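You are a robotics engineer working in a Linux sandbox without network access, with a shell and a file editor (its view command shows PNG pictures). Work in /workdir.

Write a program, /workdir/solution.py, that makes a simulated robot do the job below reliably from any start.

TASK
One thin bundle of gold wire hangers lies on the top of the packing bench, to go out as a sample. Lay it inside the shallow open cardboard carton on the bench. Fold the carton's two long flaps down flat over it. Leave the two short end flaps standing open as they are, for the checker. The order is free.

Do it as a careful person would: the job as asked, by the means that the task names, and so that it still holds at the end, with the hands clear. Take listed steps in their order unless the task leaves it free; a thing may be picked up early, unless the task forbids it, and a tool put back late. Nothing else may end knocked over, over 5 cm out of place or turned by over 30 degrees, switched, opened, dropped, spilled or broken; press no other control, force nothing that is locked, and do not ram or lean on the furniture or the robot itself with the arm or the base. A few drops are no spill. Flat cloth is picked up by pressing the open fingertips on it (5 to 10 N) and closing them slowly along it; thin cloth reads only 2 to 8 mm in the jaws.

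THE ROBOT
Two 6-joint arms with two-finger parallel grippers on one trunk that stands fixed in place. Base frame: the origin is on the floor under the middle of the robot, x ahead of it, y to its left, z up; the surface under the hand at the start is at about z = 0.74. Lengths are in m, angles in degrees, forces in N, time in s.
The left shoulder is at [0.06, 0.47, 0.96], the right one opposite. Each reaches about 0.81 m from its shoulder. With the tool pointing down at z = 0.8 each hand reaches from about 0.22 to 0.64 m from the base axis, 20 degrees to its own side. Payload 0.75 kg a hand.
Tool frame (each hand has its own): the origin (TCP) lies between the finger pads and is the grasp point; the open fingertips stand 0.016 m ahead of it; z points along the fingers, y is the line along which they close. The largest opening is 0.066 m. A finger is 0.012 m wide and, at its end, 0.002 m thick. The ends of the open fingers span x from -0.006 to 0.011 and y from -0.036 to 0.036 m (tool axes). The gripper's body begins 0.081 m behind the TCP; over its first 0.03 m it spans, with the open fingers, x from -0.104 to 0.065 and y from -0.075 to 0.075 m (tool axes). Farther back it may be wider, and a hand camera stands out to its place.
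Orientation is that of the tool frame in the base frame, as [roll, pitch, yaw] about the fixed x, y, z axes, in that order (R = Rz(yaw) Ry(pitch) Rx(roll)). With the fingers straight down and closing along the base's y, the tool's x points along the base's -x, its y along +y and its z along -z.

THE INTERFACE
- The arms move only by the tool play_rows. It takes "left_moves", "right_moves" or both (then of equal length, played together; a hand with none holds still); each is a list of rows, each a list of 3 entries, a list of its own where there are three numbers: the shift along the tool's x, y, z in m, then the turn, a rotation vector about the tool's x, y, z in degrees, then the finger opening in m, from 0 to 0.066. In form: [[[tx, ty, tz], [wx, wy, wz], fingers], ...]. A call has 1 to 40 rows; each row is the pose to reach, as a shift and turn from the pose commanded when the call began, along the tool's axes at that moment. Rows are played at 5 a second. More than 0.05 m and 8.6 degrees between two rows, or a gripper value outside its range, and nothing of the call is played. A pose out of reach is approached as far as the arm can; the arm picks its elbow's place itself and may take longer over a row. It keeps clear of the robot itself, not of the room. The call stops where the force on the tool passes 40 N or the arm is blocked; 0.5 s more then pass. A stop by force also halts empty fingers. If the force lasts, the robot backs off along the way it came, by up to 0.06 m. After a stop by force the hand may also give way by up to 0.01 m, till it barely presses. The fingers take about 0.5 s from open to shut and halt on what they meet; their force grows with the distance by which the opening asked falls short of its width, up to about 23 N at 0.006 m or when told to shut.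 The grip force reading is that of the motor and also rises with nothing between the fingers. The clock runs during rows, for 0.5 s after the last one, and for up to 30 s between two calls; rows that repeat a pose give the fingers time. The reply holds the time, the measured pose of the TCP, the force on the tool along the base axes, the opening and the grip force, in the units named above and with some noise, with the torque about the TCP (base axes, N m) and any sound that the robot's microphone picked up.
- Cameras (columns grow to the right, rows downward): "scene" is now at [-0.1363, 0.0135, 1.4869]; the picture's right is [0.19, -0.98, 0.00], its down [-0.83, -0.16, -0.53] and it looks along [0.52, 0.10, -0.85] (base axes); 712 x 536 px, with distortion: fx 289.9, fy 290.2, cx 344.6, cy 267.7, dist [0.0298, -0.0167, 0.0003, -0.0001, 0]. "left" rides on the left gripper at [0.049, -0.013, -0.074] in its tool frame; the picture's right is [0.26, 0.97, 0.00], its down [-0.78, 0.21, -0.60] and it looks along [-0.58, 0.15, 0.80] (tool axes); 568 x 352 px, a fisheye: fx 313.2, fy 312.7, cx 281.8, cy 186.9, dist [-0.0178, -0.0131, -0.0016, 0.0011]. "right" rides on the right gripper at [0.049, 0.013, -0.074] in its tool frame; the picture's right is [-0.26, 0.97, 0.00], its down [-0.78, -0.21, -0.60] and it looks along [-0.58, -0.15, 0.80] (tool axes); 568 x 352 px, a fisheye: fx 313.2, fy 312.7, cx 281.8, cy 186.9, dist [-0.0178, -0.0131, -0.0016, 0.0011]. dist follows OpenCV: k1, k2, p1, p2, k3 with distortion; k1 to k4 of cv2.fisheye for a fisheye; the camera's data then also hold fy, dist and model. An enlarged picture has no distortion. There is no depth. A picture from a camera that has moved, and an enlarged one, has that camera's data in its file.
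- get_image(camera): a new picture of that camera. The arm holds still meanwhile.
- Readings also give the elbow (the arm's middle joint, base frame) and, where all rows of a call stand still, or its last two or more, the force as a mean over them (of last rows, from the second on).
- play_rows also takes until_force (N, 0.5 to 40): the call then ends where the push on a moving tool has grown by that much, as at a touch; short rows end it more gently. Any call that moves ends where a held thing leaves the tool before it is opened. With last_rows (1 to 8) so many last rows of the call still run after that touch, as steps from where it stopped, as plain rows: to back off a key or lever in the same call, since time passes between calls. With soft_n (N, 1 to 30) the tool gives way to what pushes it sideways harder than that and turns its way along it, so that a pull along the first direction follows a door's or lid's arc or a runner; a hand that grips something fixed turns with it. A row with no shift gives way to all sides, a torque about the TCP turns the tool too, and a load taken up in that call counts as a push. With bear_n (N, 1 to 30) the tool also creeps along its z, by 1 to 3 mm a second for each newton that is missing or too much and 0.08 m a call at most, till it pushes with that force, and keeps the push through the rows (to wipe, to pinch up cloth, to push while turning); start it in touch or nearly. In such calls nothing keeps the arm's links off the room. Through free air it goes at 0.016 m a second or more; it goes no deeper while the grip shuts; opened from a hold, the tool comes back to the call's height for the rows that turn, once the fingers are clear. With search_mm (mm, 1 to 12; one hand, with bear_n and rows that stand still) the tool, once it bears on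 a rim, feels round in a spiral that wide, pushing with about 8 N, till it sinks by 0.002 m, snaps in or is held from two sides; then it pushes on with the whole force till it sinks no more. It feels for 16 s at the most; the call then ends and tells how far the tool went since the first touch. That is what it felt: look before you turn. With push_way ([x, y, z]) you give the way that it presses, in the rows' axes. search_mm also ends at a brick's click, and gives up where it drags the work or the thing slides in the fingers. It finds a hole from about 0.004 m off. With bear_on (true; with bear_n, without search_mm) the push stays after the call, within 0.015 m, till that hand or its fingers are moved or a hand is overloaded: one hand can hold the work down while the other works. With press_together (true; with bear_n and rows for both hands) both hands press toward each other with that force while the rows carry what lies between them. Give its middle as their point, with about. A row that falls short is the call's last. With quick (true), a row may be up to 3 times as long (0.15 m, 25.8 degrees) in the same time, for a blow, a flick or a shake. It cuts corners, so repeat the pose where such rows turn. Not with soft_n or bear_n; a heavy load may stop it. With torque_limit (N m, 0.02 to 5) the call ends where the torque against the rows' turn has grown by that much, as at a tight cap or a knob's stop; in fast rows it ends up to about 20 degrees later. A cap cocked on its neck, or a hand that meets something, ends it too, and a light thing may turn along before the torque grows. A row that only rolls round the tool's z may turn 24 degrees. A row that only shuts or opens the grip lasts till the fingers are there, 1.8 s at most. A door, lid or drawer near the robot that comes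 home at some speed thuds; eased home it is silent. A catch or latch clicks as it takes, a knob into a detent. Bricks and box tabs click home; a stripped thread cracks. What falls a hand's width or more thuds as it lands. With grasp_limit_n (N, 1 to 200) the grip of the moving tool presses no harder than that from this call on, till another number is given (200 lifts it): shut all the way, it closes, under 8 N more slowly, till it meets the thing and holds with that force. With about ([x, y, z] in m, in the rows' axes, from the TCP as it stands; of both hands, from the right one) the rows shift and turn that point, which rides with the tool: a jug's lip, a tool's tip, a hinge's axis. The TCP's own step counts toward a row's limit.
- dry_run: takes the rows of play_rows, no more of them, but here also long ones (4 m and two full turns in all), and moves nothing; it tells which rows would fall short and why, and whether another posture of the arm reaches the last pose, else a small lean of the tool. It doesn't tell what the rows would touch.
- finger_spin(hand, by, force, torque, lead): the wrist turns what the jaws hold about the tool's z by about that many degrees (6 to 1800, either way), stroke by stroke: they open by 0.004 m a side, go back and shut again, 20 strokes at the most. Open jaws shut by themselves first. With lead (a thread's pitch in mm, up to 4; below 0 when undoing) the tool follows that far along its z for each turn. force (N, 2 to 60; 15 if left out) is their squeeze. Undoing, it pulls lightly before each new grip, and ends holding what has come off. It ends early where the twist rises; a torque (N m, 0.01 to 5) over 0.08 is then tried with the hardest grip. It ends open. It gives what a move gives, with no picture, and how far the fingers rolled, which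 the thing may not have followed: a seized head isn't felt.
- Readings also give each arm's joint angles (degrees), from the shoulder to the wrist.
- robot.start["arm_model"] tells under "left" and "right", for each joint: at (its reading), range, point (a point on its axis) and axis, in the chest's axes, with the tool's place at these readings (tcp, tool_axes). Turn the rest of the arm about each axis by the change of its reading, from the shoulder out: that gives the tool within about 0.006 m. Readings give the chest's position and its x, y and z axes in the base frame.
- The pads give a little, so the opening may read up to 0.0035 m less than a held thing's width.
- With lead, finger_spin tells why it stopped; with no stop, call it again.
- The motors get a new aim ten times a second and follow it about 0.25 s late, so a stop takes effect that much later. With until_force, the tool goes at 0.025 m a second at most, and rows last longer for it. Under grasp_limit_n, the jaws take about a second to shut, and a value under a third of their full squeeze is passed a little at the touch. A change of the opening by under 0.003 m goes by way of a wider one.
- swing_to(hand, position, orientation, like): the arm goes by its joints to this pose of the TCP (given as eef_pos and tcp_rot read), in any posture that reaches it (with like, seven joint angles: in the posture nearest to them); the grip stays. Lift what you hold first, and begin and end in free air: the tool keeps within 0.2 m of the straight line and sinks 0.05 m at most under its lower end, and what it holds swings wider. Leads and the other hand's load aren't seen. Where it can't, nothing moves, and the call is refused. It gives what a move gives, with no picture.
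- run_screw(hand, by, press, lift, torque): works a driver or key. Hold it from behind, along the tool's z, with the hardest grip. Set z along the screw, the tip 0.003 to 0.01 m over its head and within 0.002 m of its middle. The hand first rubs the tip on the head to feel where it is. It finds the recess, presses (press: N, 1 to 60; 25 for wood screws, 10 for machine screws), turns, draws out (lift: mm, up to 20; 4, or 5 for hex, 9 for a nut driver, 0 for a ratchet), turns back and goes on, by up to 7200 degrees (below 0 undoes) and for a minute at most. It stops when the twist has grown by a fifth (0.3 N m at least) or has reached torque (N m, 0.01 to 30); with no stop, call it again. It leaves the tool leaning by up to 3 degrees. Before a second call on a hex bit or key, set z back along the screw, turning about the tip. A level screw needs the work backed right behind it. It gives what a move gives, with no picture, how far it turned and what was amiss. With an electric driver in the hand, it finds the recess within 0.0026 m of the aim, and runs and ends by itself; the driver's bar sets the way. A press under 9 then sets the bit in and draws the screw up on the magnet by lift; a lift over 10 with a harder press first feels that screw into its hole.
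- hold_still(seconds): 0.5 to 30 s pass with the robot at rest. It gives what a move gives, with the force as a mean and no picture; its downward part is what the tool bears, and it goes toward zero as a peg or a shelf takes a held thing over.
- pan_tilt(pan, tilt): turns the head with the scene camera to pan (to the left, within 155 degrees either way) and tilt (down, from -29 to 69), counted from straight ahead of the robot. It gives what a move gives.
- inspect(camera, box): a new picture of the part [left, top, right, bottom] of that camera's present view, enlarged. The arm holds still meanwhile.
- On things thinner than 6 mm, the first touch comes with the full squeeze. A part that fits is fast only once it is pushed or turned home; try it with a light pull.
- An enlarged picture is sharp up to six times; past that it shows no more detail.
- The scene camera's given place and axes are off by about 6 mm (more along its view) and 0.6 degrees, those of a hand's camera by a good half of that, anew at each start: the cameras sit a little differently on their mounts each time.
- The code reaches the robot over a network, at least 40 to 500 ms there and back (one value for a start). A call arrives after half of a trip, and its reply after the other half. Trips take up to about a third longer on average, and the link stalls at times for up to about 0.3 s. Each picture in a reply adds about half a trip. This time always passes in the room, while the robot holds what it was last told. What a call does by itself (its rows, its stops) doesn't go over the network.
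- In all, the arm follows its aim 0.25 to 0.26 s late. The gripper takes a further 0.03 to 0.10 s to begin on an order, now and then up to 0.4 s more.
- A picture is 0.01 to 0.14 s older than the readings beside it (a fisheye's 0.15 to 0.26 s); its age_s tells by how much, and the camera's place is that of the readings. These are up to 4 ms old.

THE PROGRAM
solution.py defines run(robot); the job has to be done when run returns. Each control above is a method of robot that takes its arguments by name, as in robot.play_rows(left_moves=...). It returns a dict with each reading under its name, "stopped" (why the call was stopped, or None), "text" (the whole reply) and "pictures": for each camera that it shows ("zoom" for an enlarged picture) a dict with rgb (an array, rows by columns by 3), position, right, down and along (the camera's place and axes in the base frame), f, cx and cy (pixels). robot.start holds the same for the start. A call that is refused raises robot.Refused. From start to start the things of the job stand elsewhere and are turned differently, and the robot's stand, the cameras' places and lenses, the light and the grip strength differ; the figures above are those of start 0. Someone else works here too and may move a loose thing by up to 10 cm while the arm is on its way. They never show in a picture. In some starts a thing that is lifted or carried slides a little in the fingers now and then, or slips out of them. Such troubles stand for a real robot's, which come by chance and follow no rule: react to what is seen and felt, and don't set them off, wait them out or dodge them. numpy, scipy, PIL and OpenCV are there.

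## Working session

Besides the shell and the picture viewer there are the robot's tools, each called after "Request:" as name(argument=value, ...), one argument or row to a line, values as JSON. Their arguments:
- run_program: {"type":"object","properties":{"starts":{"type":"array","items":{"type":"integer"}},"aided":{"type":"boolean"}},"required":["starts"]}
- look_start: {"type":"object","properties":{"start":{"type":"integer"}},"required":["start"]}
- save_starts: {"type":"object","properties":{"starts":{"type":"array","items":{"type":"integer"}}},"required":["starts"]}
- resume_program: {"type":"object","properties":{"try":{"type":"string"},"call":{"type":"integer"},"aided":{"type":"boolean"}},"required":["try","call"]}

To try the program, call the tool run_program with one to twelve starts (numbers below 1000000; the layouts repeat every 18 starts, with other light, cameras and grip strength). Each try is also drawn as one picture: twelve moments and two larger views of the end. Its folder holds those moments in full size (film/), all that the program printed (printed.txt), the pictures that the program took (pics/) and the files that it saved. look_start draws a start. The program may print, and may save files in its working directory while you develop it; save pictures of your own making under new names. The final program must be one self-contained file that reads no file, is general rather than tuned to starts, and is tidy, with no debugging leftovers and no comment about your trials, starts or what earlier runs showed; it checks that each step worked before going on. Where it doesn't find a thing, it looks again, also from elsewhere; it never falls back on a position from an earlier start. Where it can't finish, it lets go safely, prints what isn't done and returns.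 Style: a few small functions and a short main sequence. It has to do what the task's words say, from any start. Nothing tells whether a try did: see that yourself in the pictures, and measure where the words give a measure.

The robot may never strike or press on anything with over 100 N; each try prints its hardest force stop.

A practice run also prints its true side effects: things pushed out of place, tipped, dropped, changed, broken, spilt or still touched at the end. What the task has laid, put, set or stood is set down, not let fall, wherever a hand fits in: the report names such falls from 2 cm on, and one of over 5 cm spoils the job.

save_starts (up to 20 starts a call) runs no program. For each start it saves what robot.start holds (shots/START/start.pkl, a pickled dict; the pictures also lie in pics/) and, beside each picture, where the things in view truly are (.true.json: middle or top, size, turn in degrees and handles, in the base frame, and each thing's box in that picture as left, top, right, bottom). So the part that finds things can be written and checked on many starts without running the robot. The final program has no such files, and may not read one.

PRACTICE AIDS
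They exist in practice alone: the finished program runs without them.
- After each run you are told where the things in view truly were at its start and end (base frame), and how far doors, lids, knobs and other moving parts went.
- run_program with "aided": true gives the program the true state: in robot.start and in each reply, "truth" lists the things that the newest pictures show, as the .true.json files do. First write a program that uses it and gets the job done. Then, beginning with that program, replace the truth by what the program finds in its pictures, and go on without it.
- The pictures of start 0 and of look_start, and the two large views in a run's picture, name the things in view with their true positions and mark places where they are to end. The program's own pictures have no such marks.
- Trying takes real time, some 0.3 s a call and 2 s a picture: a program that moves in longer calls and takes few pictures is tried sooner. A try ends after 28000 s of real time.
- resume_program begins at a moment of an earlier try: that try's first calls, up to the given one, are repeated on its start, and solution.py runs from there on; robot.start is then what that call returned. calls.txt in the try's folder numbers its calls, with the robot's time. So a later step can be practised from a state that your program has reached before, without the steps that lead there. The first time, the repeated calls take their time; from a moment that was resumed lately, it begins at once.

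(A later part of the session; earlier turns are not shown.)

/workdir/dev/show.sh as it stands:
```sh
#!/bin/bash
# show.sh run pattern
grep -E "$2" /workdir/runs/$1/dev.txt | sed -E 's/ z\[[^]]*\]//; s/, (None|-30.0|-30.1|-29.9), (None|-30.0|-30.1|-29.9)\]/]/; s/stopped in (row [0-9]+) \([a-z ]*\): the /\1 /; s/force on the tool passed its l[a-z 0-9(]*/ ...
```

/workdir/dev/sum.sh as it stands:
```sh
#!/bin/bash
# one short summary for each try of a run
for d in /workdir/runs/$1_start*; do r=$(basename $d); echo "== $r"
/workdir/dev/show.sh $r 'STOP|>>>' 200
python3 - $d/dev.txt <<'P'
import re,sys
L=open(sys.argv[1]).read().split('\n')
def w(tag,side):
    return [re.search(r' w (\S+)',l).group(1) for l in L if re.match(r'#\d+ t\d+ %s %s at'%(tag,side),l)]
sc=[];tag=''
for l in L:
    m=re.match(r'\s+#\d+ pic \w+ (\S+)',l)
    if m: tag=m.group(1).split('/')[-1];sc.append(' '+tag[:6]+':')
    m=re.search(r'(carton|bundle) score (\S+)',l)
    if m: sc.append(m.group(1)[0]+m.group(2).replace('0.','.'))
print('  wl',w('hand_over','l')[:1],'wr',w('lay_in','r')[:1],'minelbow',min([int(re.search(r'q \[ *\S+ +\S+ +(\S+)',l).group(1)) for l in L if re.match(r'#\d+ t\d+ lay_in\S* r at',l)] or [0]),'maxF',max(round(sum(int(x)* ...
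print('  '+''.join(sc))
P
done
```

Request:
run_program(
  starts=[61,72,73,74,75,76],
  aided=true,
)

```text
start 61: the program ran to its end; ended at 267 s after 113 calls; force stops 0; side effects: none; picture: runs/022_start61/film.png
truly, at the start (base frame, m): thin hanger bundle middle [0.428, 0.453, 0.754], turned -90.0 degrees; sample carton top [0.5, -0.078, 0.748], turned -71.0 degrees; sample carton back flap middle [0.605, -0.041, 0.864], turned to -10.0 degrees (shut 90.0, open 0.0); sample carton front flap middle [0.388, -0.118, 0.862], turned to -20.0 degrees (shut 90.0, open 0.0); sample carton left flap middle [0.422, 0.143, 0.853], turned to -30.0 degrees (shut 90.0, open 0.0); marker pen middle [0.46, 0.255, 0.749], turned -35.0 degrees; rubber stamp middle [0.55, 0.25, 0.779], turned -90.0 degrees; sample carton right flap middle [0.578, -0.299, 0.853], turned to -30.0 degrees (shut 90.0, open 0.0); sample carton middle [0.5, -0.078, 0.777], turned -71.0 degrees; old returns label middle [0.5, -0.51, 1.011], turned -86.0 degrees; lot card middle [0.465, 0.385, 0.74], turned -87.0 degrees
truly, at the end (base frame, m): thin hanger bundle middle [0.494, -0.073, 0.761], turned -73.0 degrees; sample carton back flap middle [0.544, -0.059, 0.817], turned to 89.7 degrees (shut 90.0, open 0.0); sample carton front flap middle [0.439, -0.094, 0.817], turned to 90.0 degrees (shut 90.0, open 0.0); old returns label middle [0.5, -0.51, 1.011], turned -86.0 degrees; lot card middle [0.465, 0.385, 0.74], turned -87.0 degrees; sample carton left flap middle [0.417, 0.146, 0.853], turned to -30.0 degrees (shut 90.0, open 0.0); marker pen middle [0.46, 0.255, 0.749], turned -35.0 degrees; sponge middle [0.58, 0.435, 0.756]; rubber stamp middle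 [0.55, 0.25, 0.779], turned -90.0 degrees; sample carton right flap middle [0.565, -0.299, 0.853], turned to -30.0 degrees (shut 90.0, open 0.0)
truly, parts that move: sample carton back flap turns from 90 (shut) to 0 (open) degrees: -10 at the start, -10 to 90 on the way, 89.7 at the end; sample carton front flap turns from 90 (shut) to 0 (open) degrees: -20 at the start, -20.6 to 90.2 on the way, 90 at the end; sample carton left flap turns from 90 (shut) to 0 (open) degrees: -30 at the start, -30 to -29.9 on the way, -30 at the end; sample carton right flap turns from 90 (shut) to 0 (open) degrees: -30 at the start, -30 to -29.9 on the way, -30 at the end; printer power switch slides from 0 (shut) to 16 (open) mm: 0 at the start, 0 to 0 on the way, 0 at the end; print key slides from 0 (shut) to 3 (open) mm: -0 at the start, -0 to -0 on the way, -0 at the end; printer lid turns from 0 (shut) to 105 (open) degrees: -0 at the start, -0 to -0 on the way, -0 at the end
Done: the bundle lies in the carton under the two folded long flaps.

start 72: the program ran to its end; ended at 221 s after 102 calls; force stops 0; side effects: none; picture: runs/022_start72/film.png
truly, at the start (base frame, m): thin hanger bundle middle [0.378, 0.503, 0.754], turned -90.0 degrees; sample carton top [0.397, -0.067, 0.748], turned -72.0 degrees; sample carton back flap middle [0.503, -0.032, 0.864], turned to -10.0 degrees (shut 90.0, open 0.0); sample carton front flap middle [0.284, -0.104, 0.862], turned to -20.0 degrees (shut 90.0, open 0.0); sample carton left flap middle [0.323, 0.155, 0.853], turned to -30.0 degrees (shut 90.0, open 0.0); sample carton middle [0.397, -0.067, 0.777], turned -72.0 degrees; marker pen middle [0.41, 0.305, 0.749], turned -35.0 degrees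; sample carton right flap middle [0.47, -0.289, 0.853], turned to -30.0 degrees (shut 90.0, open 0.0); rubber stamp middle [0.5, 0.3, 0.779], turned -90.0 degrees; old returns label middle [0.45, -0.46, 1.011], turned -86.0 degrees; print key middle [0.659, 0.312, 0.832], slid to -0.0 (shut 0.0, open 0.003); wire hanger middle [0.725, 0.015, 0.887], turned -90.0 degrees; lot card middle [0.415, 0.435, 0.74], turned -87.0 degrees
truly, at the end (base frame, m): thin hanger bundle middle [0.396, -0.062, 0.761], turned -71.0 degrees; sample carton back flap middle [0.448, -0.047, 0.817], turned to 89.8 degrees (shut 90.0, open 0.0); sample carton front flap middle [0.343, -0.085, 0.817], turned to 90.0 degrees (shut 90.0, open 0.0); old returns label middle [0.45, -0.46, 1.011], turned -86.0 degrees; lot card middle [0.414, 0.434, 0.74], turned -87.0 degrees; sample carton left flap middle [0.317, 0.155, 0.853], turned to -29.9 degrees (shut 90.0, open 0.0); marker pen middle [0.41, 0.305, 0.749], turned -35.0 degrees; sample carton right flap middle [0.474, -0.287, 0.853], turned to -30.7 degrees (shut 90.0, open 0.0); sponge middle [0.53, 0.485, 0.756]; rubber stamp middle [0.5, 0.3, 0.779], turned -90.0 degrees; sealed cardboard box middle [0.548, -0.522, 0.942], turned -92.0 degrees; printer power switch middle [0.658, 0.377, 0.834], slid to 0.0 (shut 0.0, open 0.016)
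truly, parts that move: sample carton back flap turns from 90 (shut) to 0 (open) degrees: -10 at the start, -10 to 90.2 on the way, 89.8 at the end; sample carton front flap turns from 90 (shut) to 0 (open) degrees: -20 at the start, -20.4 to 90.2 on the way, 90 at the end; sample carton left flap turns from 90 (shut) to 0 (open) degrees: -30 at the start, -30 to -29.8 on the way, -29.9 at the end; sample carton right flap turns from 90 (shut) to 0 (open) degrees: -30 at the start, -30.7 to -30 on the way, -30.7 at the end; print key slides from 0 (shut) to 3 (open) mm: -0 at the start, -0 to -0 on the way, -0 at the end; printer power switch slides from 0 (shut) to 16 (open) mm: 0 at the start, 0 to 0 on the way, 0 at the end; label drawer slides from 0 (shut) to 340 (open) mm: 0 at the start, 0 to 0 on the way, 0 at the end; printer lid turns from 0 (shut) to 105 (open) degrees: -0 at the start, -0 to -0 on the way, -0 at the end
Done: the bundle lies in the carton under the two folded long flaps.

start 73: the program ran to its end; ended at 222 s after 100 calls; force stops 0; side effects: none; picture: runs/022_start73/film.png
truly, at the start (base frame, m): thin hanger bundle middle [0.378, 0.453, 0.754], turned -90.0 degrees; sample carton top [0.492, -0.063, 0.748], turned -71.0 degrees; sample carton back flap middle [0.597, -0.028, 0.864], turned to -10.0 degrees (shut 90.0, open 0.0); sample carton front flap middle [0.379, -0.101, 0.862], turned to -20.0 degrees (shut 90.0, open 0.0); sample carton left flap middle [0.417, 0.159, 0.853], turned to -30.0 degrees (shut 90.0, open 0.0); sample carton middle [0.492, -0.063, 0.777], turned -71.0 degrees; sample carton right flap middle [0.567, -0.285, 0.853], turned to -30.0 degrees (shut 90.0, open 0.0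); marker pen middle [0.41, 0.255, 0.749], turned -35.0 degrees; rubber stamp middle [0.5, 0.25, 0.779], turned -90.0 degrees; old returns label middle [0.45, -0.51, 1.011], turned -86.0 degrees; lot card middle [0.415, 0.385, 0.74], turned -87.0 degrees; print key middle [0.659, 0.262, 0.832], slid to -0.0 (shut 0.0, open 0.003); printer power switch middle [0.658, 0.327, 0.834], slid to 0.0 (shut 0.0, open 0.016)
truly, at the end (base frame, m): thin hanger bundle middle [0.491, -0.053, 0.761], turned -71.0 degrees; sample carton back flap middle [0.544, -0.043, 0.817], turned to 89.8 degrees (shut 90.0, open 0.0); sample carton front flap middle [0.439, -0.078, 0.817], turned to 90.0 degrees (shut 90.0, open 0.0); old returns label middle [0.45, -0.51, 1.011], turned -86.0 degrees; lot card middle [0.415, 0.385, 0.74], turned -87.0 degrees; sample carton left flap middle [0.418, 0.162, 0.853], turned to -30.1 degrees (shut 90.0, open 0.0); sponge middle [0.53, 0.435, 0.756]; marker pen middle [0.41, 0.255, 0.749], turned -35.0 degrees; rubber stamp middle [0.5, 0.25, 0.779], turned -90.0 degrees
truly, parts that move: sample carton back flap turns from 90 (shut) to 0 (open) degrees: -10 at the start, -10 to 90.2 on the way, 89.8 at the end; sample carton front flap turns from 90 (shut) to 0 (open) degrees: -20 at the start, -20 to 90.1 on the way, 90 at the end; sample carton left flap turns from 90 (shut) to 0 (open) degrees: -30 at the start, -30.1 to -30 on the way, -30.1 at the end; sample carton right flap turns from 90 (shut) to 0 (open) degrees: -30 at the start, -30.1 to -30 on the way, -30.1 at the end; print key slides from 0 (shut) to 3 (open) mm: -0 at the start, -0 to -0 on the way, -0 at the end; printer power switch slides from 0 (shut) to 16 (open)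 mm: 0 at the start, 0 to 0 on the way, 0 at the end; label drawer slides from 0 (shut) to 340 (open) mm: 0 at the start, 0 to 0 on the way, 0 at the end; printer lid turns from 0 (shut) to 105 (open) degrees: -0 at the start, -0 to -0 on the way, -0 at the end
Done: the bundle lies in the carton under the two folded long flaps.

start 74: the program ran to its end; ended at 323 s after 147 calls; force stops 1, the hardest at 40 N; side effects: marker was pushed out of place; picture: runs/022_start74/film.png
truly, at the start (base frame, m): thin hanger bundle middle [0.378, 0.503, 0.754], turned -90.0 degrees; sample carton top [0.404, -0.043, 0.748], turned 106.0 degrees; sample carton back flap middle [0.297, -0.074, 0.864], turned to -10.0 degrees (shut 90.0, open 0.0); sample carton front flap middle [0.519, -0.01, 0.862], turned to -20.0 degrees (shut 90.0, open 0.0); sample carton right flap middle [0.339, 0.182, 0.853], turned to -30.0 degrees (shut 90.0, open 0.0); sample carton left flap middle [0.469, -0.268, 0.853], turned to -30.0 degrees (shut 90.0, open 0.0); sample carton middle [0.404, -0.043, 0.777], turned 106.0 degrees; marker pen middle [0.41, 0.305, 0.749], turned -35.0 degrees; old returns label middle [0.45, -0.46, 1.011], turned -86.0 degrees; rubber stamp middle [0.5, 0.3, 0.779], turned -90.0 degrees; print key middle [0.659, 0.312, 0.832], slid to -0.0 (shut 0.0, open 0.003); lot card middle [0.415, 0.435, 0.74], turned -87.0 degrees; wire hanger middle [0.725, 0.015, 0.887], turned -90.0 degrees
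truly, at the end (base frame, m): thin hanger bundle middle [0.41, -0.032, 0.761], turned -73.0 degrees; sample carton back flap middle [0.357, -0.054, 0.817], turned to 90.0 degrees (shut 90.0, open 0.0); sample carton front flap middle [0.464, -0.023, 0.817], turned to 89.7 degrees (shut 90.0, open 0.0); old returns label middle [0.45, -0.46, 1.011], turned -86.0 degrees; sample carton right flap middle [0.345, 0.186, 0.853], turned to -30.3 degrees (shut 90.0, open 0.0); lot card middle [0.413, 0.434, 0.74], turned -87.0 degrees; marker pen middle [0.413, 0.297, 0.748], turned -36.0 degrees; sample carton left flap middle [0.476, -0.264, 0.853], turned to -30.3 degrees (shut 90.0, open 0.0); sponge middle [0.531, 0.487, 0.756]; rubber stamp middle [0.5, 0.3, 0.779], turned -90.0 degrees; sealed cardboard box middle [0.548, -0.522, 0.942], turned -92.0 degrees; printer power switch middle [0.658, 0.377, 0.834], slid to 0.0 (shut 0.0, open 0.016)
truly, parts that move: sample carton back flap turns from 90 (shut) to 0 (open) degrees: -10 at the start, -10 to 90.4 on the way, 90 at the end; sample carton front flap turns from 90 (shut) to 0 (open) degrees: -20 at the start, -20 to 90.4 on the way, 89.7 at the end; sample carton right flap turns from 90 (shut) to 0 (open) degrees: -30 at the start, -30.3 to -30 on the way, -30.3 at the end; sample carton left flap turns from 90 (shut) to 0 (open) degrees: -30 at the start, -30.3 to -30 on the way, -30.3 at the end; print key slides from 0 (shut) to 3 (open) mm: -0 at the start, -0 to -0 on the way, -0 at the end; printer power switch slides from 0 (shut) to 16 (open) mm: 0 at the start, 0 to 0 on the way, 0 at the end; label drawer slides from 0 (shut) to 340 (open) mm: 0 at the start, 0 to 0 on the way, 0 at the end; printer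 lid turns from 0 (shut) to 105 (open) degrees: -0 at the start, -0 to -0 on the way, -0 at the end
Setback: the bundle slipped out of the left hand
Done: the bundle lies in the carton under the two folded long flaps.

start 75: the program ran to its end; ended at 263 s after 118 calls; force stops 0; side effects: none; picture: runs/022_start75/film.png
truly, at the start (base frame, m): thin hanger bundle middle [0.378, 0.503, 0.754], turned -90.0 degrees; sample carton top [0.436, -0.009, 0.748], turned -52.0 degrees; sample carton back flap middle [0.524, 0.059, 0.864], turned to -10.0 degrees (shut 90.0, open 0.0); sample carton front flap middle [0.342, -0.082, 0.862], turned to -20.0 degrees (shut 90.0, open 0.0); sample carton left flap middle [0.293, 0.177, 0.853], turned to -30.0 degrees (shut 90.0, open 0.0); marker pen middle [0.41, 0.305, 0.749], turned -35.0 degrees; sample carton middle [0.436, -0.009, 0.777], turned -52.0 degrees; rubber stamp middle [0.5, 0.3, 0.779], turned -90.0 degrees; sample carton right flap middle [0.579, -0.195, 0.853], turned to -30.0 degrees (shut 90.0, open 0.0); old returns label middle [0.45, -0.46, 1.011], turned -86.0 degrees; lot card middle [0.415, 0.435, 0.74], turned -87.0 degrees; print key middle [0.659, 0.312, 0.832], slid to -0.0 (shut 0.0, open 0.003); printer power switch middle [0.658, 0.377, 0.834], slid to 0.0 (shut 0.0, open 0.016)
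truly, at the end (base frame, m): thin hanger bundle middle [0.436, -0.002, 0.761], turned -53.0 degrees; sample carton back flap middle [0.483, 0.027, 0.817], turned to 89.7 degrees (shut 90.0, open 0.0); sample carton front flap middle [0.395, -0.041, 0.817], turned to 90.0 degrees (shut 90.0, open 0.0); old returns label middle [0.45, -0.46, 1.011], turned -86.0 degrees; sample carton left flap middle [0.296, 0.179, 0.853], turned to -30.0 degrees (shut 90.0, open 0.0); lot card middle [0.418, 0.436, 0.74], turned -87.0 degrees; marker pen middle [0.41, 0.305, 0.749], turned -35.0 degrees; sponge middle [0.53, 0.485, 0.756]; rubber stamp middle [0.5, 0.3, 0.779], turned -90.0 degrees; sealed cardboard box middle [0.548, -0.522, 0.942], turned -92.0 degrees; printer power switch middle [0.658, 0.377, 0.834], slid to 0.0 (shut 0.0, open 0.016)
truly, parts that move: sample carton back flap turns from 90 (shut) to 0 (open) degrees: -10 at the start, -10 to 90.1 on the way, 89.7 at the end; sample carton front flap turns from 90 (shut) to 0 (open) degrees: -20 at the start, -20.8 to 90.2 on the way, 90 at the end; sample carton left flap turns from 90 (shut) to 0 (open) degrees: -30 at the start, -30 to -29.9 on the way, -30 at the end; sample carton right flap turns from 90 (shut) to 0 (open) degrees: -30 at the start, -30.4 to -30 on the way, -30.4 at the end; print key slides from 0 (shut) to 3 (open) mm: -0 at the start, -0 to -0 on the way, -0 at the end; printer power switch slides from 0 (shut) to 16 (open) mm: 0 at the start, 0 to 0 on the way, 0 at the end; label drawer slides from 0 (shut) to 340 (open) mm: 0 at the start, 0 to 0 on the way, 0 at the end; printer lid turns from 0 (shut) to 105 (open) degrees: -0 at the start, -0 to -0 on the way, -0 at the end
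Done: the bundle lies in the carton under the two folded long flaps.

start 76: the program ran to its end; ended at 241 s after 111 calls; force stops 0; side effects: none; picture: runs/022_start76/film.png
truly, at the start (base frame, m): thin hanger bundle middle [0.378, 0.503, 0.754], turned -90.0 degrees; sample carton top [0.432, -0.068, 0.748], turned -116.0 degrees; sample carton back flap middle [0.532, -0.117, 0.864], turned to -10.0 degrees (shut 90.0, open 0.0); sample carton front flap middle [0.325, -0.016, 0.862], turned to -20.0 degrees (shut 90.0, open 0.0); sample carton left flap middle [0.534, 0.143, 0.853], turned to -30.0 degrees (shut 90.0, open 0.0); sample carton right flap middle [0.33, -0.279, 0.853], turned to -30.0 degrees (shut 90.0, open 0.0); sample carton middle [0.432, -0.068, 0.777], turned -116.0 degrees; marker pen middle [0.41, 0.305, 0.749], turned -35.0 degrees; rubber stamp middle [0.5, 0.3, 0.779], turned -90.0 degrees; old returns label middle [0.45, -0.46, 1.011], turned -86.0 degrees; print key middle [0.659, 0.312, 0.832], slid to -0.0 (shut 0.0, open 0.003); lot card middle [0.415, 0.435, 0.74], turned -87.0 degrees; wire hanger middle [0.725, 0.015, 0.887], turned -90.0 degrees; printer power switch middle [0.658, 0.377, 0.834], slid to 0.0 (shut 0.0, open 0.016)
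truly, at the end (base frame, m): thin hanger bundle middle [0.426, -0.06, 0.761], turned -114.0 degrees; sample carton back flap middle [0.478, -0.082, 0.817], turned to 89.7 degrees (shut 90.0, open 0.0); sample carton front flap middle [0.377, -0.036, 0.817], turned to 90.0 degrees (shut 90.0, open 0.0); old returns label middle [0.45, -0.46, 1.011], turned -86.0 degrees; sample carton right flap middle [0.33, -0.272, 0.853], turned to -30.1 degrees (shut 90.0, open 0.0); lot card middle [0.414, 0.434, 0.74], turned -87.0 degrees; marker pen middle [0.41, 0.305, 0.749], turned -35.0 degrees; sponge middle [0.53, 0.485, 0.756]; rubber stamp middle [0.5, 0.3, 0.779], turned -90.0 degrees; sealed cardboard box middle [0.548, -0.522, 0.942], turned -92.0 degrees; sample carton left flap middle [0.525, 0.154, 0.853], turned to -30.1 degrees (shut 90.0, open 0.0); printer power switch middle [0.658, 0.377, 0.834], slid to 0.0 (shut 0.0, open 0.016)
truly, parts that move: sample carton back flap turns from 90 (shut) to 0 (open) degrees: -10 at the start, -10 to 90.3 on the way, 89.7 at the end; sample carton front flap turns from 90 (shut) to 0 (open) degrees: -20 at the start, -20 to 90.2 on the way, 90 at the end; sample carton left flap turns from 90 (shut) to 0 (open) degrees: -30 at the start, -30.1 to -30 on the way, -30.1 at the end; sample carton right flap turns from 90 (shut) to 0 (open) degrees: -30 at the start, -30.1 to -30 on the way, -30.1 at the end; print key slides from 0 (shut) to 3 (open) mm: -0 at the start, -0 to -0 on the way, -0 at the end; printer power switch slides from 0 (shut) to 16 (open) mm: 0 at the start, 0 to 0 on the way, 0 at the end; label drawer slides from 0 (shut) to 340 (open) mm: 0 at the start, 0 to 0 on the way, 0 at the end
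Done: the bundle lies in the carton under the two folded long flaps.
```

```bash
cd /workdir && dev/sum.sh 022; dev/show.sh 022_start74 '.' 215 | sed -n 8,75p
```

```text
== 022_start61
>>> Done: the bundle lies in the carton under the two folded long flaps.
  wl ['0.0083/28.1'] wr ['0.0084/28.0'] minelbow 72 maxF 29
   find: find:c.78 is_lai:c.78b.02b.02b.02b.00b.01b.01 find: find:b.71 home_i:b.66 home_i:b.65 home_i:b.64 look_a:b.64 look_a:b.61 home_i:b.31 home_i:b.37 home_i:b.36 look_a:b.62 lay_in:c.64b.65 lay_in:c.68b.67 lay_in:c.65b.67 lay_in:c.69b.42 is_lai:c.79b.25b.25b.24b.03b.03b.03 fold:c.79 fold:c.79 fold:c.69 fold:c.69 fold:c.57 fold:c.71
== 022_start72
>>> Done: the bundle lies in the carton under the two folded long flaps.
  wl ['0.0083/27.1'] wr ['0.0075/26.9'] minelbow 78 maxF 28
   find: find:c.78 is_lai:c.78b.01b.02b.02b.01b.01b.01 find: find:b.58 home_i:b.62 home_i:b.65 look_a:b.53 look_a:b.65 home_i:b.34 home_i:b.33 look_a:b.61 lay_in:c.66b.67 lay_in:c.69b.69 lay_in:c.65b.68 lay_in:c.68b.56 is_lai:c.77b.32b.33b.33b.03b.03b.03 fold:c.77 fold:c.78 fold:c.66 fold:c.66 fold:c.58 fold:c.67
== 022_start73
>>> Done: the bundle lies in the carton under the two folded long flaps.
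  wl ['0.0089/20.0'] wr ['0.009/19.7'] minelbow 54 maxF 30
   find: find:c.78 is_lai:c.79b.01b.01b.01b.01b.02b.02 find: find:b.63 home_i:b.66 look_a:b.62 look_a:b.63 home_i:b.35 look_a:b.66 lay_in:c.66b.69 lay_in:c.71b.68 lay_in:c.69b.67 lay_in:c.69b.37 is_lai:c.79b.03b.03b.15b.21b.21b.21 fold:c.79 fold:c.79 fold:c.71 fold:c.71 fold:c.59 fold:c.72
== 022_start74
#30 t67 pick_up l at [0.3839, 0.5304, 0.9322] err [-1 -4 -75] [-1.8 0.7 -0.2] F [2 0 6] w 0.0/25.4 q [-26 -1 121 30 62 73] STOP row 9 held thing left the tool; the commanded p 
>>> Setback: the bundle slipped out of the left hand
#107 t232 lay_in/let_go/grip r at [0.4109, -0.0624, 0.7681] err [0 5 19] [1.5 -1.2 1.6] F [2 2 1] w 0.0404/0.1 q [40 41 97 62 28 -92] STOP short arm can: row 1 (row 1: the arm can't take that pose fro
#144 t317 fold/lower r at [0.3723, -0.0629, 0.835] err [3 3 19] [2.5 -2.3 -0. ] F [-1 1 -1] w 0.0/0.1 q [53 38 78 0 62 36] STOP row 2 force| B [0.41, -0.032, 0.761] -73.0 tilt 0 C [0.41, -0.039] 106.0
>>> Done: the bundle lies in the carton under the two folded long flaps.
  wl ['0.0068/33.0'] wr ['0.0055/33.0'] minelbow 88 maxF 39
   find: find:c.82 is_lai:c.82b.00b.01b.01b.01b.01b.01 find: find:b.48 home_i:b.62 home_i:b.64 home_i:b.63 find: find:c.82 is_lai:c.82b.00b.01b.01b.01b.02b.01 find: find:b.54 home_i:b.57 home_i:b.63 home_i:b.63 look_a:b.52 look_a:b.52 home_i:b.31 look_a:b.53 lay_in:c.71b.60 lay_in:c.73b.59 lay_in:c.70b.46 lay_in:c.76b.26 is_lai:c.83b.02b.03b.05b.17b.17b.17 fold:c.83 fold:c.83 fold:c.72 fold:c.72 fold:c.64 fold:c.73
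== 022_start75
>>> Done: the bundle lies in the carton under the two folded long flaps.
  wl ['0.0087/32.4'] wr ['0.0076/32.7'] minelbow 48 maxF 28
   find: find:c.78 is_lai:c.79b.00b.00b.00b.01b.01b.02 find: find:b.53 home_i:b.58 home_i:b.66 home_i:b.65 look_a:b.48 look_a:b.60 home_i:b.33 home_i:b.34 look_a:b.59 lay_in:c.67b.64 lay_in:c.69b.64 lay_in:c.67b.63 lay_in:c.70b.61 is_lai:c.79b.02b.02b.02b.33b.34b.34 fold:c.79 fold:c.79 fold:c.70 fold:c.71 fold:c.60 fold:c.71
== 022_start76
>>> Done: the bundle lies in the carton under the two folded long flaps.
  wl ['0.0077/33.0'] wr ['0.007/33.3'] minelbow 82 maxF 29
   find: find:c.77 is_lai:c.78b.00b.00b.01b.01b.01b.02 find: find:b.64 home_i:b.62 home_i:b.65 home_i:b.64 look_a:b.57 look_a:b.58 home_i:b.36 home_i:b.33 look_a:b.58 lay_in:c.72b.58 lay_in:c.72b.61 lay_in:c.67b.62 lay_in:c.67b.42 is_lai:c.80b.02b.02b.03b.23b.23b.23 fold:c.80 fold:c.80 fold:c.73 fold:c.73 fold:c.64 fold:c.74
 fit bundle score 0.00 state [0.407 -0.055 0.76 0.54 0.803 106.378] d [-2.5 -1. -0.6 -0.1 -0.1 -0.2]
 fit bundle score 0.01 state [0.398 -0.053 0.759 0.198 0.593 106.25 ] d [-11.5 1.1 -1.9 -0.5 -0.3 -0.3]
 fit bundle score 0.01 state [0.402 -0.055 0.755 -0.003 -1.489 101.871] d [-7.6 -0.3 -6.4 -0.7 -2.4 -4.7]
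 fit bundle score 0.01 state [0.407 -0.053 0.761 -0.385 -0.509 -74.287] d [-1.8 1.8 -0.5 0.3 0.4 -0.8]
 fit bundle score 0.01 state [0.404 -0.048 0.759 -0.426 -0.316 -75.848] d [-5.3 6.1 -1.6 0.3 0.5 -2.4]
 fit bundle score 0.01 state [0.409 -0.061 0.76 -0.743 6.389 -74.978] d [-0.6 -6.8 -1.3 -0.1 7.3 -1.5]
 #8 pic scene pick_up/find B [0.378, 0.503, 0.754] -90.0 tilt 0 C [0.404, -0.043] 106.0 fl [-10.0, -20.0]
 #9 pic zoom pick_up/find B [0.378, 0.503, 0.754] -90.0 tilt 0 C [0.404, -0.043] 106.0 fl [-10.0, -20.0]
 fit bundle score 0.48 state [0.382 0.496 0.74 -1.024 -1.635 -89.954] d [5.7 3.9 -10.4 -1.1 1.4 0.8]
#10 t38 pick_up l at [0.3875, 0.5201, 0.9416] err [0 -2 3] [-0.8 -0.9 -0.7] F [1 0 7] w 0.0662/0.0 q [-25 0 118 30 66 77] 
#11 t41 pick_up l at [0.389, 0.5194, 0.7994] err [2 -2 4] [-0.8 -0.8 0.1] F [2 2 5] w 0.055/0.1 q [-24 19 127 42 43 58] 
 #13 pic left pick_up/home_in B [0.378, 0.503, 0.754] -90.0 tilt 0 C [0.404, -0.043] 106.0 fl [-10.0, -20.0]
 fit bundle score 0.62 state [0.381 0.505 0.754 3.421 0.473 -89.765] d [-1.4 9.1 14.9 4.4 2.1 0.2]
#14 t45 pick_up/home_in l at [0.3794, 0.5253, 0.8011] err [-2 -8 -8] [-1.9 1.3 -0.3] F [12 5 -8] w 0.055/0.1 q [-26 17 130 42 41 55] 
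 #16 pic left pick_up/home_in B [0.378, 0.503, 0.754] -90.0 tilt 0 C [0.404, -0.043] 106.0 fl [-10.0, -20.0]
 fit bundle score 0.64 state [0.382 0.505 0.755 3.21 0.6 -89.84 ] d [0.5 -0. 0.6 -0.2 0.1 -0.1]
#17 t49 pick_up/home_in l at [0.3834, 0.5304, 0.8129] err [-2 -7 -8] [-2. 1. -0.2] F [10 4 -8] w 0.055/0.1 q [-26 14 130 42 41 55] 
 #19 pic left pick_up/home_in B [0.378, 0.503, 0.754] -90.0 tilt 0 C [0.404, -0.043] 106.0 fl [-10.0, -20.0]
 fit bundle score 0.63 state [0.382 0.505 0.755 3.384 0.669 -89.796] d [0.1 0.3 0.3 0.2 0.1 0. ]
#20 t53 pick_up/home_in l at [0.3885, 0.5346, 0.7915] err [1 -3 2] [-1.1 -0.3 0.3] F [0 1 6] w 0.055/0.0 q [-26 18 130 47 37 49] 
#21 t55 pick_up/home_in l at [0.3845, 0.5289, 0.7653] err [0 -5 2] [-1.4 -0.3 0.3] F [-6 -1 5] w 0.055/0.0 q [-26 23 130 50 35 45] 
#22 t56 pick_up/touch_down/lower l at [0.3838, 0.5282, 0.7615] err [-1 -6 1] [-1.4 -0. 0.3] F [-7 -2 7] w 0.055/0.0 q [-26 24 130 51 34 44] 
#23 t56 pick_up/touch_down/lower l at [0.3836, 0.5279, 0.7586] err [-1 -6 1] [-1.5 0. 0.1] F [-10 -3 7] w 0.055/0.1 q [-26 24 130 51 34 43] 
#24 t58 pick_up/touch_down/lower l at [0.3837, 0.5274, 0.7559] err [-1 -7 1] [-1.5 -0.1 0.3] F [-9 -2 8] w 0.055/0.5 q [-26 25 130 52 34 43] 
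#25 t58 pick_up/touch_down/lower l at [0.3842, 0.5275, 0.7557] err [-1 -6 4] [-1.4 -0.2 0.1] F [-12 -2 17] w 0.0557/1.6 q [-26 25 130 52 34 42] 
#26 t60 pick_up/touch_down/lower l at [0.3847, 0.5279, 0.7555] err [0 -6 7] [-1.5 -0.5 0. ] F [-14 -1 27] w 0.0566/5.1 q [-26 25 130 53 34 42] 
#27 t60 pick_up/touch_down l at [0.3838, 0.5279, 0.7555] err [-1 -6 -1] [-1.7 0.2 0.7] F [-5 -1 3] w 0.055/0.0 q [-26 25 130 52 34 43] 
#28 t62 pick_up/clasp/grip l at [0.3837, 0.5279, 0.7555] err [-1 -6 -1] [-1.5 0.3 0.3] F [-4 -3 2] w 0.0067/32.8 q [-26 25 130 52 34 43] | B [0.375, 0.502, 0.754] -90.0 tilt 0 C [0.404, -0.043] 106.0 fl [-10.0, -20.
#29 t64 pick_up l at [0.379, 0.5271, 0.7928] err [-6 -7 -14] [-1.6 1.5 -0.8] F [6 0 -18] w 0.0083/32.9 q [-26 18 130 42 40 53] 
#30 t67 pick_up l at [0.3839, 0.5304, 0.9322] err [-1 -4 -75] [-1.8 0.7 -0.2] F [2 0 6] w 0.0/25.4 q [-26 -1 121 30 62 73] STOP row 9 held thing left the tool; the commanded p 
>>> Setback: the bundle slipped out of the left hand
#33 t72 retreat/let_go/grip l at [0.3835, 0.5298, 0.9302] err [0 -1 -2] [-0.1 -0. 0.2] F [1 0 1] w 0.0401/0.1 q [-26 -1 122 30 62 73] | B [0.408, 0.506, 0.772] -89.0 tilt 8 C [0.404, -0.043] 106.0 fl [-10.0, -20.0]
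#34 t74 retreat/let_go l at [0.3376, 0.6174, 0.9663] err [-3 -3 -12] [-1.4 1.3 0.2] F [-1 -4 -7] w 0.0401/0.0 q [-44 -1 114 26 78 63] 
#35 t75 retreat/let_go/park l at [0.3376, 0.6176, 0.9849] err [-3 -3 -15] [-1.7 1.6 0. ] F [1 0 -10] w 0.0401/0.1 q [-44 -2 111 26 81 64] 
#36 t79 retreat/let_go/park l at [0.301, 0.4505, 1.0683] err [1 1 -12] [-0.1 1.9 1. ] F [2 0 -9] w 0.0659/0.1 q [4 -21 110 0 93 5] 
 #38 pic scene find B [0.408, 0.506, 0.772] -89.0 tilt 8 C [0.404, -0.043] 106.0 fl [-10.0, -20.0]
 #39 pic zoom find B [0.408, 0.506, 0.772] -89.0 tilt 8 C [0.404, -0.043] 106.0 fl [-10.0, -20.0]
 fit carton score 0.82 state [0.41 -0.053 0.817 0.744 0.964 106.51 -8.724 -17.224 -30.68 -33.297] d [-2.3 1.1 0.6 0.3 0.7 -0.6]
 #40 pic zoom is_laid B [0.408, 0.506, 0.772] -89.0 tilt 8 C [0.404, -0.043] 106.0 fl [-10.0, -20.0]
 track carton score 0.82 state [0.41 -0.053 0.816 0.825 1.064 106.452 -7.519 -17.465 -30.654 -33.58 ] d [0.5 0. -0.6 0.1 0.1 -0.1]
 fit bundle score 0.00 state [0.407 -0.056 0.76 0.767 1.072 106.535] d [-2.6 -1.1 -0.7 -0.1 0. 0.1]
 fit bundle score 0.01 state [0.398 -0.05 0.759 0.008 0.833 106.602] d [-12. 3.9 -1.5 -0.8 -0.2 0.2]
 fit bundle score 0.01 state [0.4 -0.051 0.755 -2.206 0.199 107.118] d [-9.9 3.9 -5.2 -3. -0.9 0.7]
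 fit bundle score 0.01 state [0.404 -0.056 0.759 -0.364 -1.384 -73.028] d [-5.9 -1.1 -1.1 0.5 -0.3 0.5]
 fit bundle score 0.02 state [0.431 -0.049 0.765 -1.835 -0.833 -74.165] d [21.7 5. 4.6 -1. 0.2 -0.6]
 fit bundle score 0.01 state [0.417 -0.042 0.762 -0.84 6.812 -74.698] d [7.6 11.9 1.2 -0. 7.9 -1.2]
 #42 pic scene pick_up/find B [0.408, 0.506, 0.772] -89.0 tilt 8 C [0.404, -0.043] 106.0 fl [-10.0, -20.0]
 #43 pic zoom pick_up/find B [0.408, 0.506, 0.772] -89.0 tilt 8 C [0.404, -0.043] 106.0 fl [-10.0, -20.0]
 fit bundle score 0.54 state [0.414 0.499 0.752 3.907 -2.399 -88.416] d [0.6 -5.1 -2. -0.8 -0.3 -0.4]
#44 t109 pick_up l at [0.4192, 0.5243, 0.9493] err [1 -1 -2] [0.3 0.1 -0.5] F [2 1 7] w 0.0659/0.1 q [-24 2 114 32 64 77] 
#45 t111 pick_up l at [0.419, 0.5251, 0.8067] err [0 0 -1] [0.1 0.3 0.1] F [3 1 5] w 0.0548/0.0 q [-24 20 123 45 43 57] 
 #47 pic left pick_up/home_in B [0.408, 0.506, 0.772] -89.0 tilt 8 C [0.404, -0.043] 106.0 fl [-10.0, -20.0]
 fit bundle score 0.57 state [0.409 0.509 0.773 11.025 -1.264 -88.738] d [-4.9 9.5 21.7 7.1 1.1 -0.3]
#48 t115 pick_up/home_in l at [0.3994, 0.5327, 0.8192] err [-3 -3 -13] [-0.7 1.6 -0. ] F [12 6 -7] w 0.0548/0.1 q [-28 15 130 52 41 44] 
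 #50 pic left pick_up/home_in B [0.408, 0.506, 0.772] -89.0 tilt 8 C [0.404, -0.043] 106.0 fl [-10.0, -20.0]
 fit bundle score 0.63 state [0.41 0.51 0.774 10.627 -0.831 -88.573] d [1. 1.1 0.7 -0.4 0.4 0.2]
#51 t119 pick_up/home_in l at [0.4002, 0.5356, 0.8278] err [-7 -3 -16] [-1.2 2.2 0.3] F [-1 0 -10] w 0.0548/0.0 q [-28 13 130 51 41 46] 
 #53 pic left pick_up/home_in B [0.408, 0.506, 0.772] -89.0 tilt 8 C [0.404, -0.043] 106.0 fl [-10.0, -20.0]
 fit bundle score 0.63 state [0.411 0.509 0.774 10.508 -1.026 -88.589] d [0.5 -0.3 -0.6 -0.1 -0.2 -0. ]
#54 t124 pick_up/home_in l at [0.412, 0.5371, 0.8096] err [-5 -2 -4] [-0.6 0.9 0.6] F [-10 -3 5] w 0.0548/0.0 q [-27 17 129 56 38 40] 
#55 t125 pick_up/home_in l at [0.4138, 0.535, 0.7857] err [-5 -2 -2] [-0.4 0.5 0.2] F [-8 -2 7] w 0.0548/0.1 q [-27 22 128 59 36 36] 
#56 t126 pick_up/touch_down/lower l at [0.4139, 0.5351, 0.7821] err [-5 -2 -3] [-0.4 0.5 0.2] F [-8 -4 6] w 0.0548/0.1 q [-27 23 128 60 36 35] 
#57 t127 pick_up/touch_down/lower l at [0.414, 0.5351, 0.78] err [-5 -2 -2] [-0.4 0.5 0.3] F [-8 -3 7] w 0.0548/0.1 q [-27 23 128 61 36 34] 
#58 t128 pick_up/touch_down/lower l at [0.4139, 0.535, 0.7763] err [-5 -2 -3] [-0.4 0.5 0.3] F [-9 -2 7] w 0.0548/0.0 q [-27 24 128 61 35 34] 
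#59 t129 pick_up/touch_down/lower l at [0.4147, 0.5353, 0.7733] err [-4 -2 -3] [-0.4 0.5 0.2] F [-9 -3 6] w 0.0548/0.1 q [-27 24 128 62 35 33] 
#60 t130 pick_up/touch_down/lower l at [0.4145, 0.5349, 0.7703] err [-4 -2 -3] [-0.4 0.5 0.2] F [-9 -4 8] w 0.0548/0.1 q [-27 25 128 63 35 32] 
#61 t131 pick_up/touch_down/lower l at [0.4146, 0.5352, 0.7677] err [-4 -2 -2] [-0.4 0.5 0.3] F [-8 -3 7] w 0.0548/0.0 q [-27 26 128 63 35 31] 
#62 t132 pick_up/touch_down/lower l at [0.4144, 0.5351, 0.7644] err [-5 -2 -3] [-0.4 0.5 0.1] F [-8 -4 8] w 0.0548/0.1 q [-27 26 128 64 34 30] 
```

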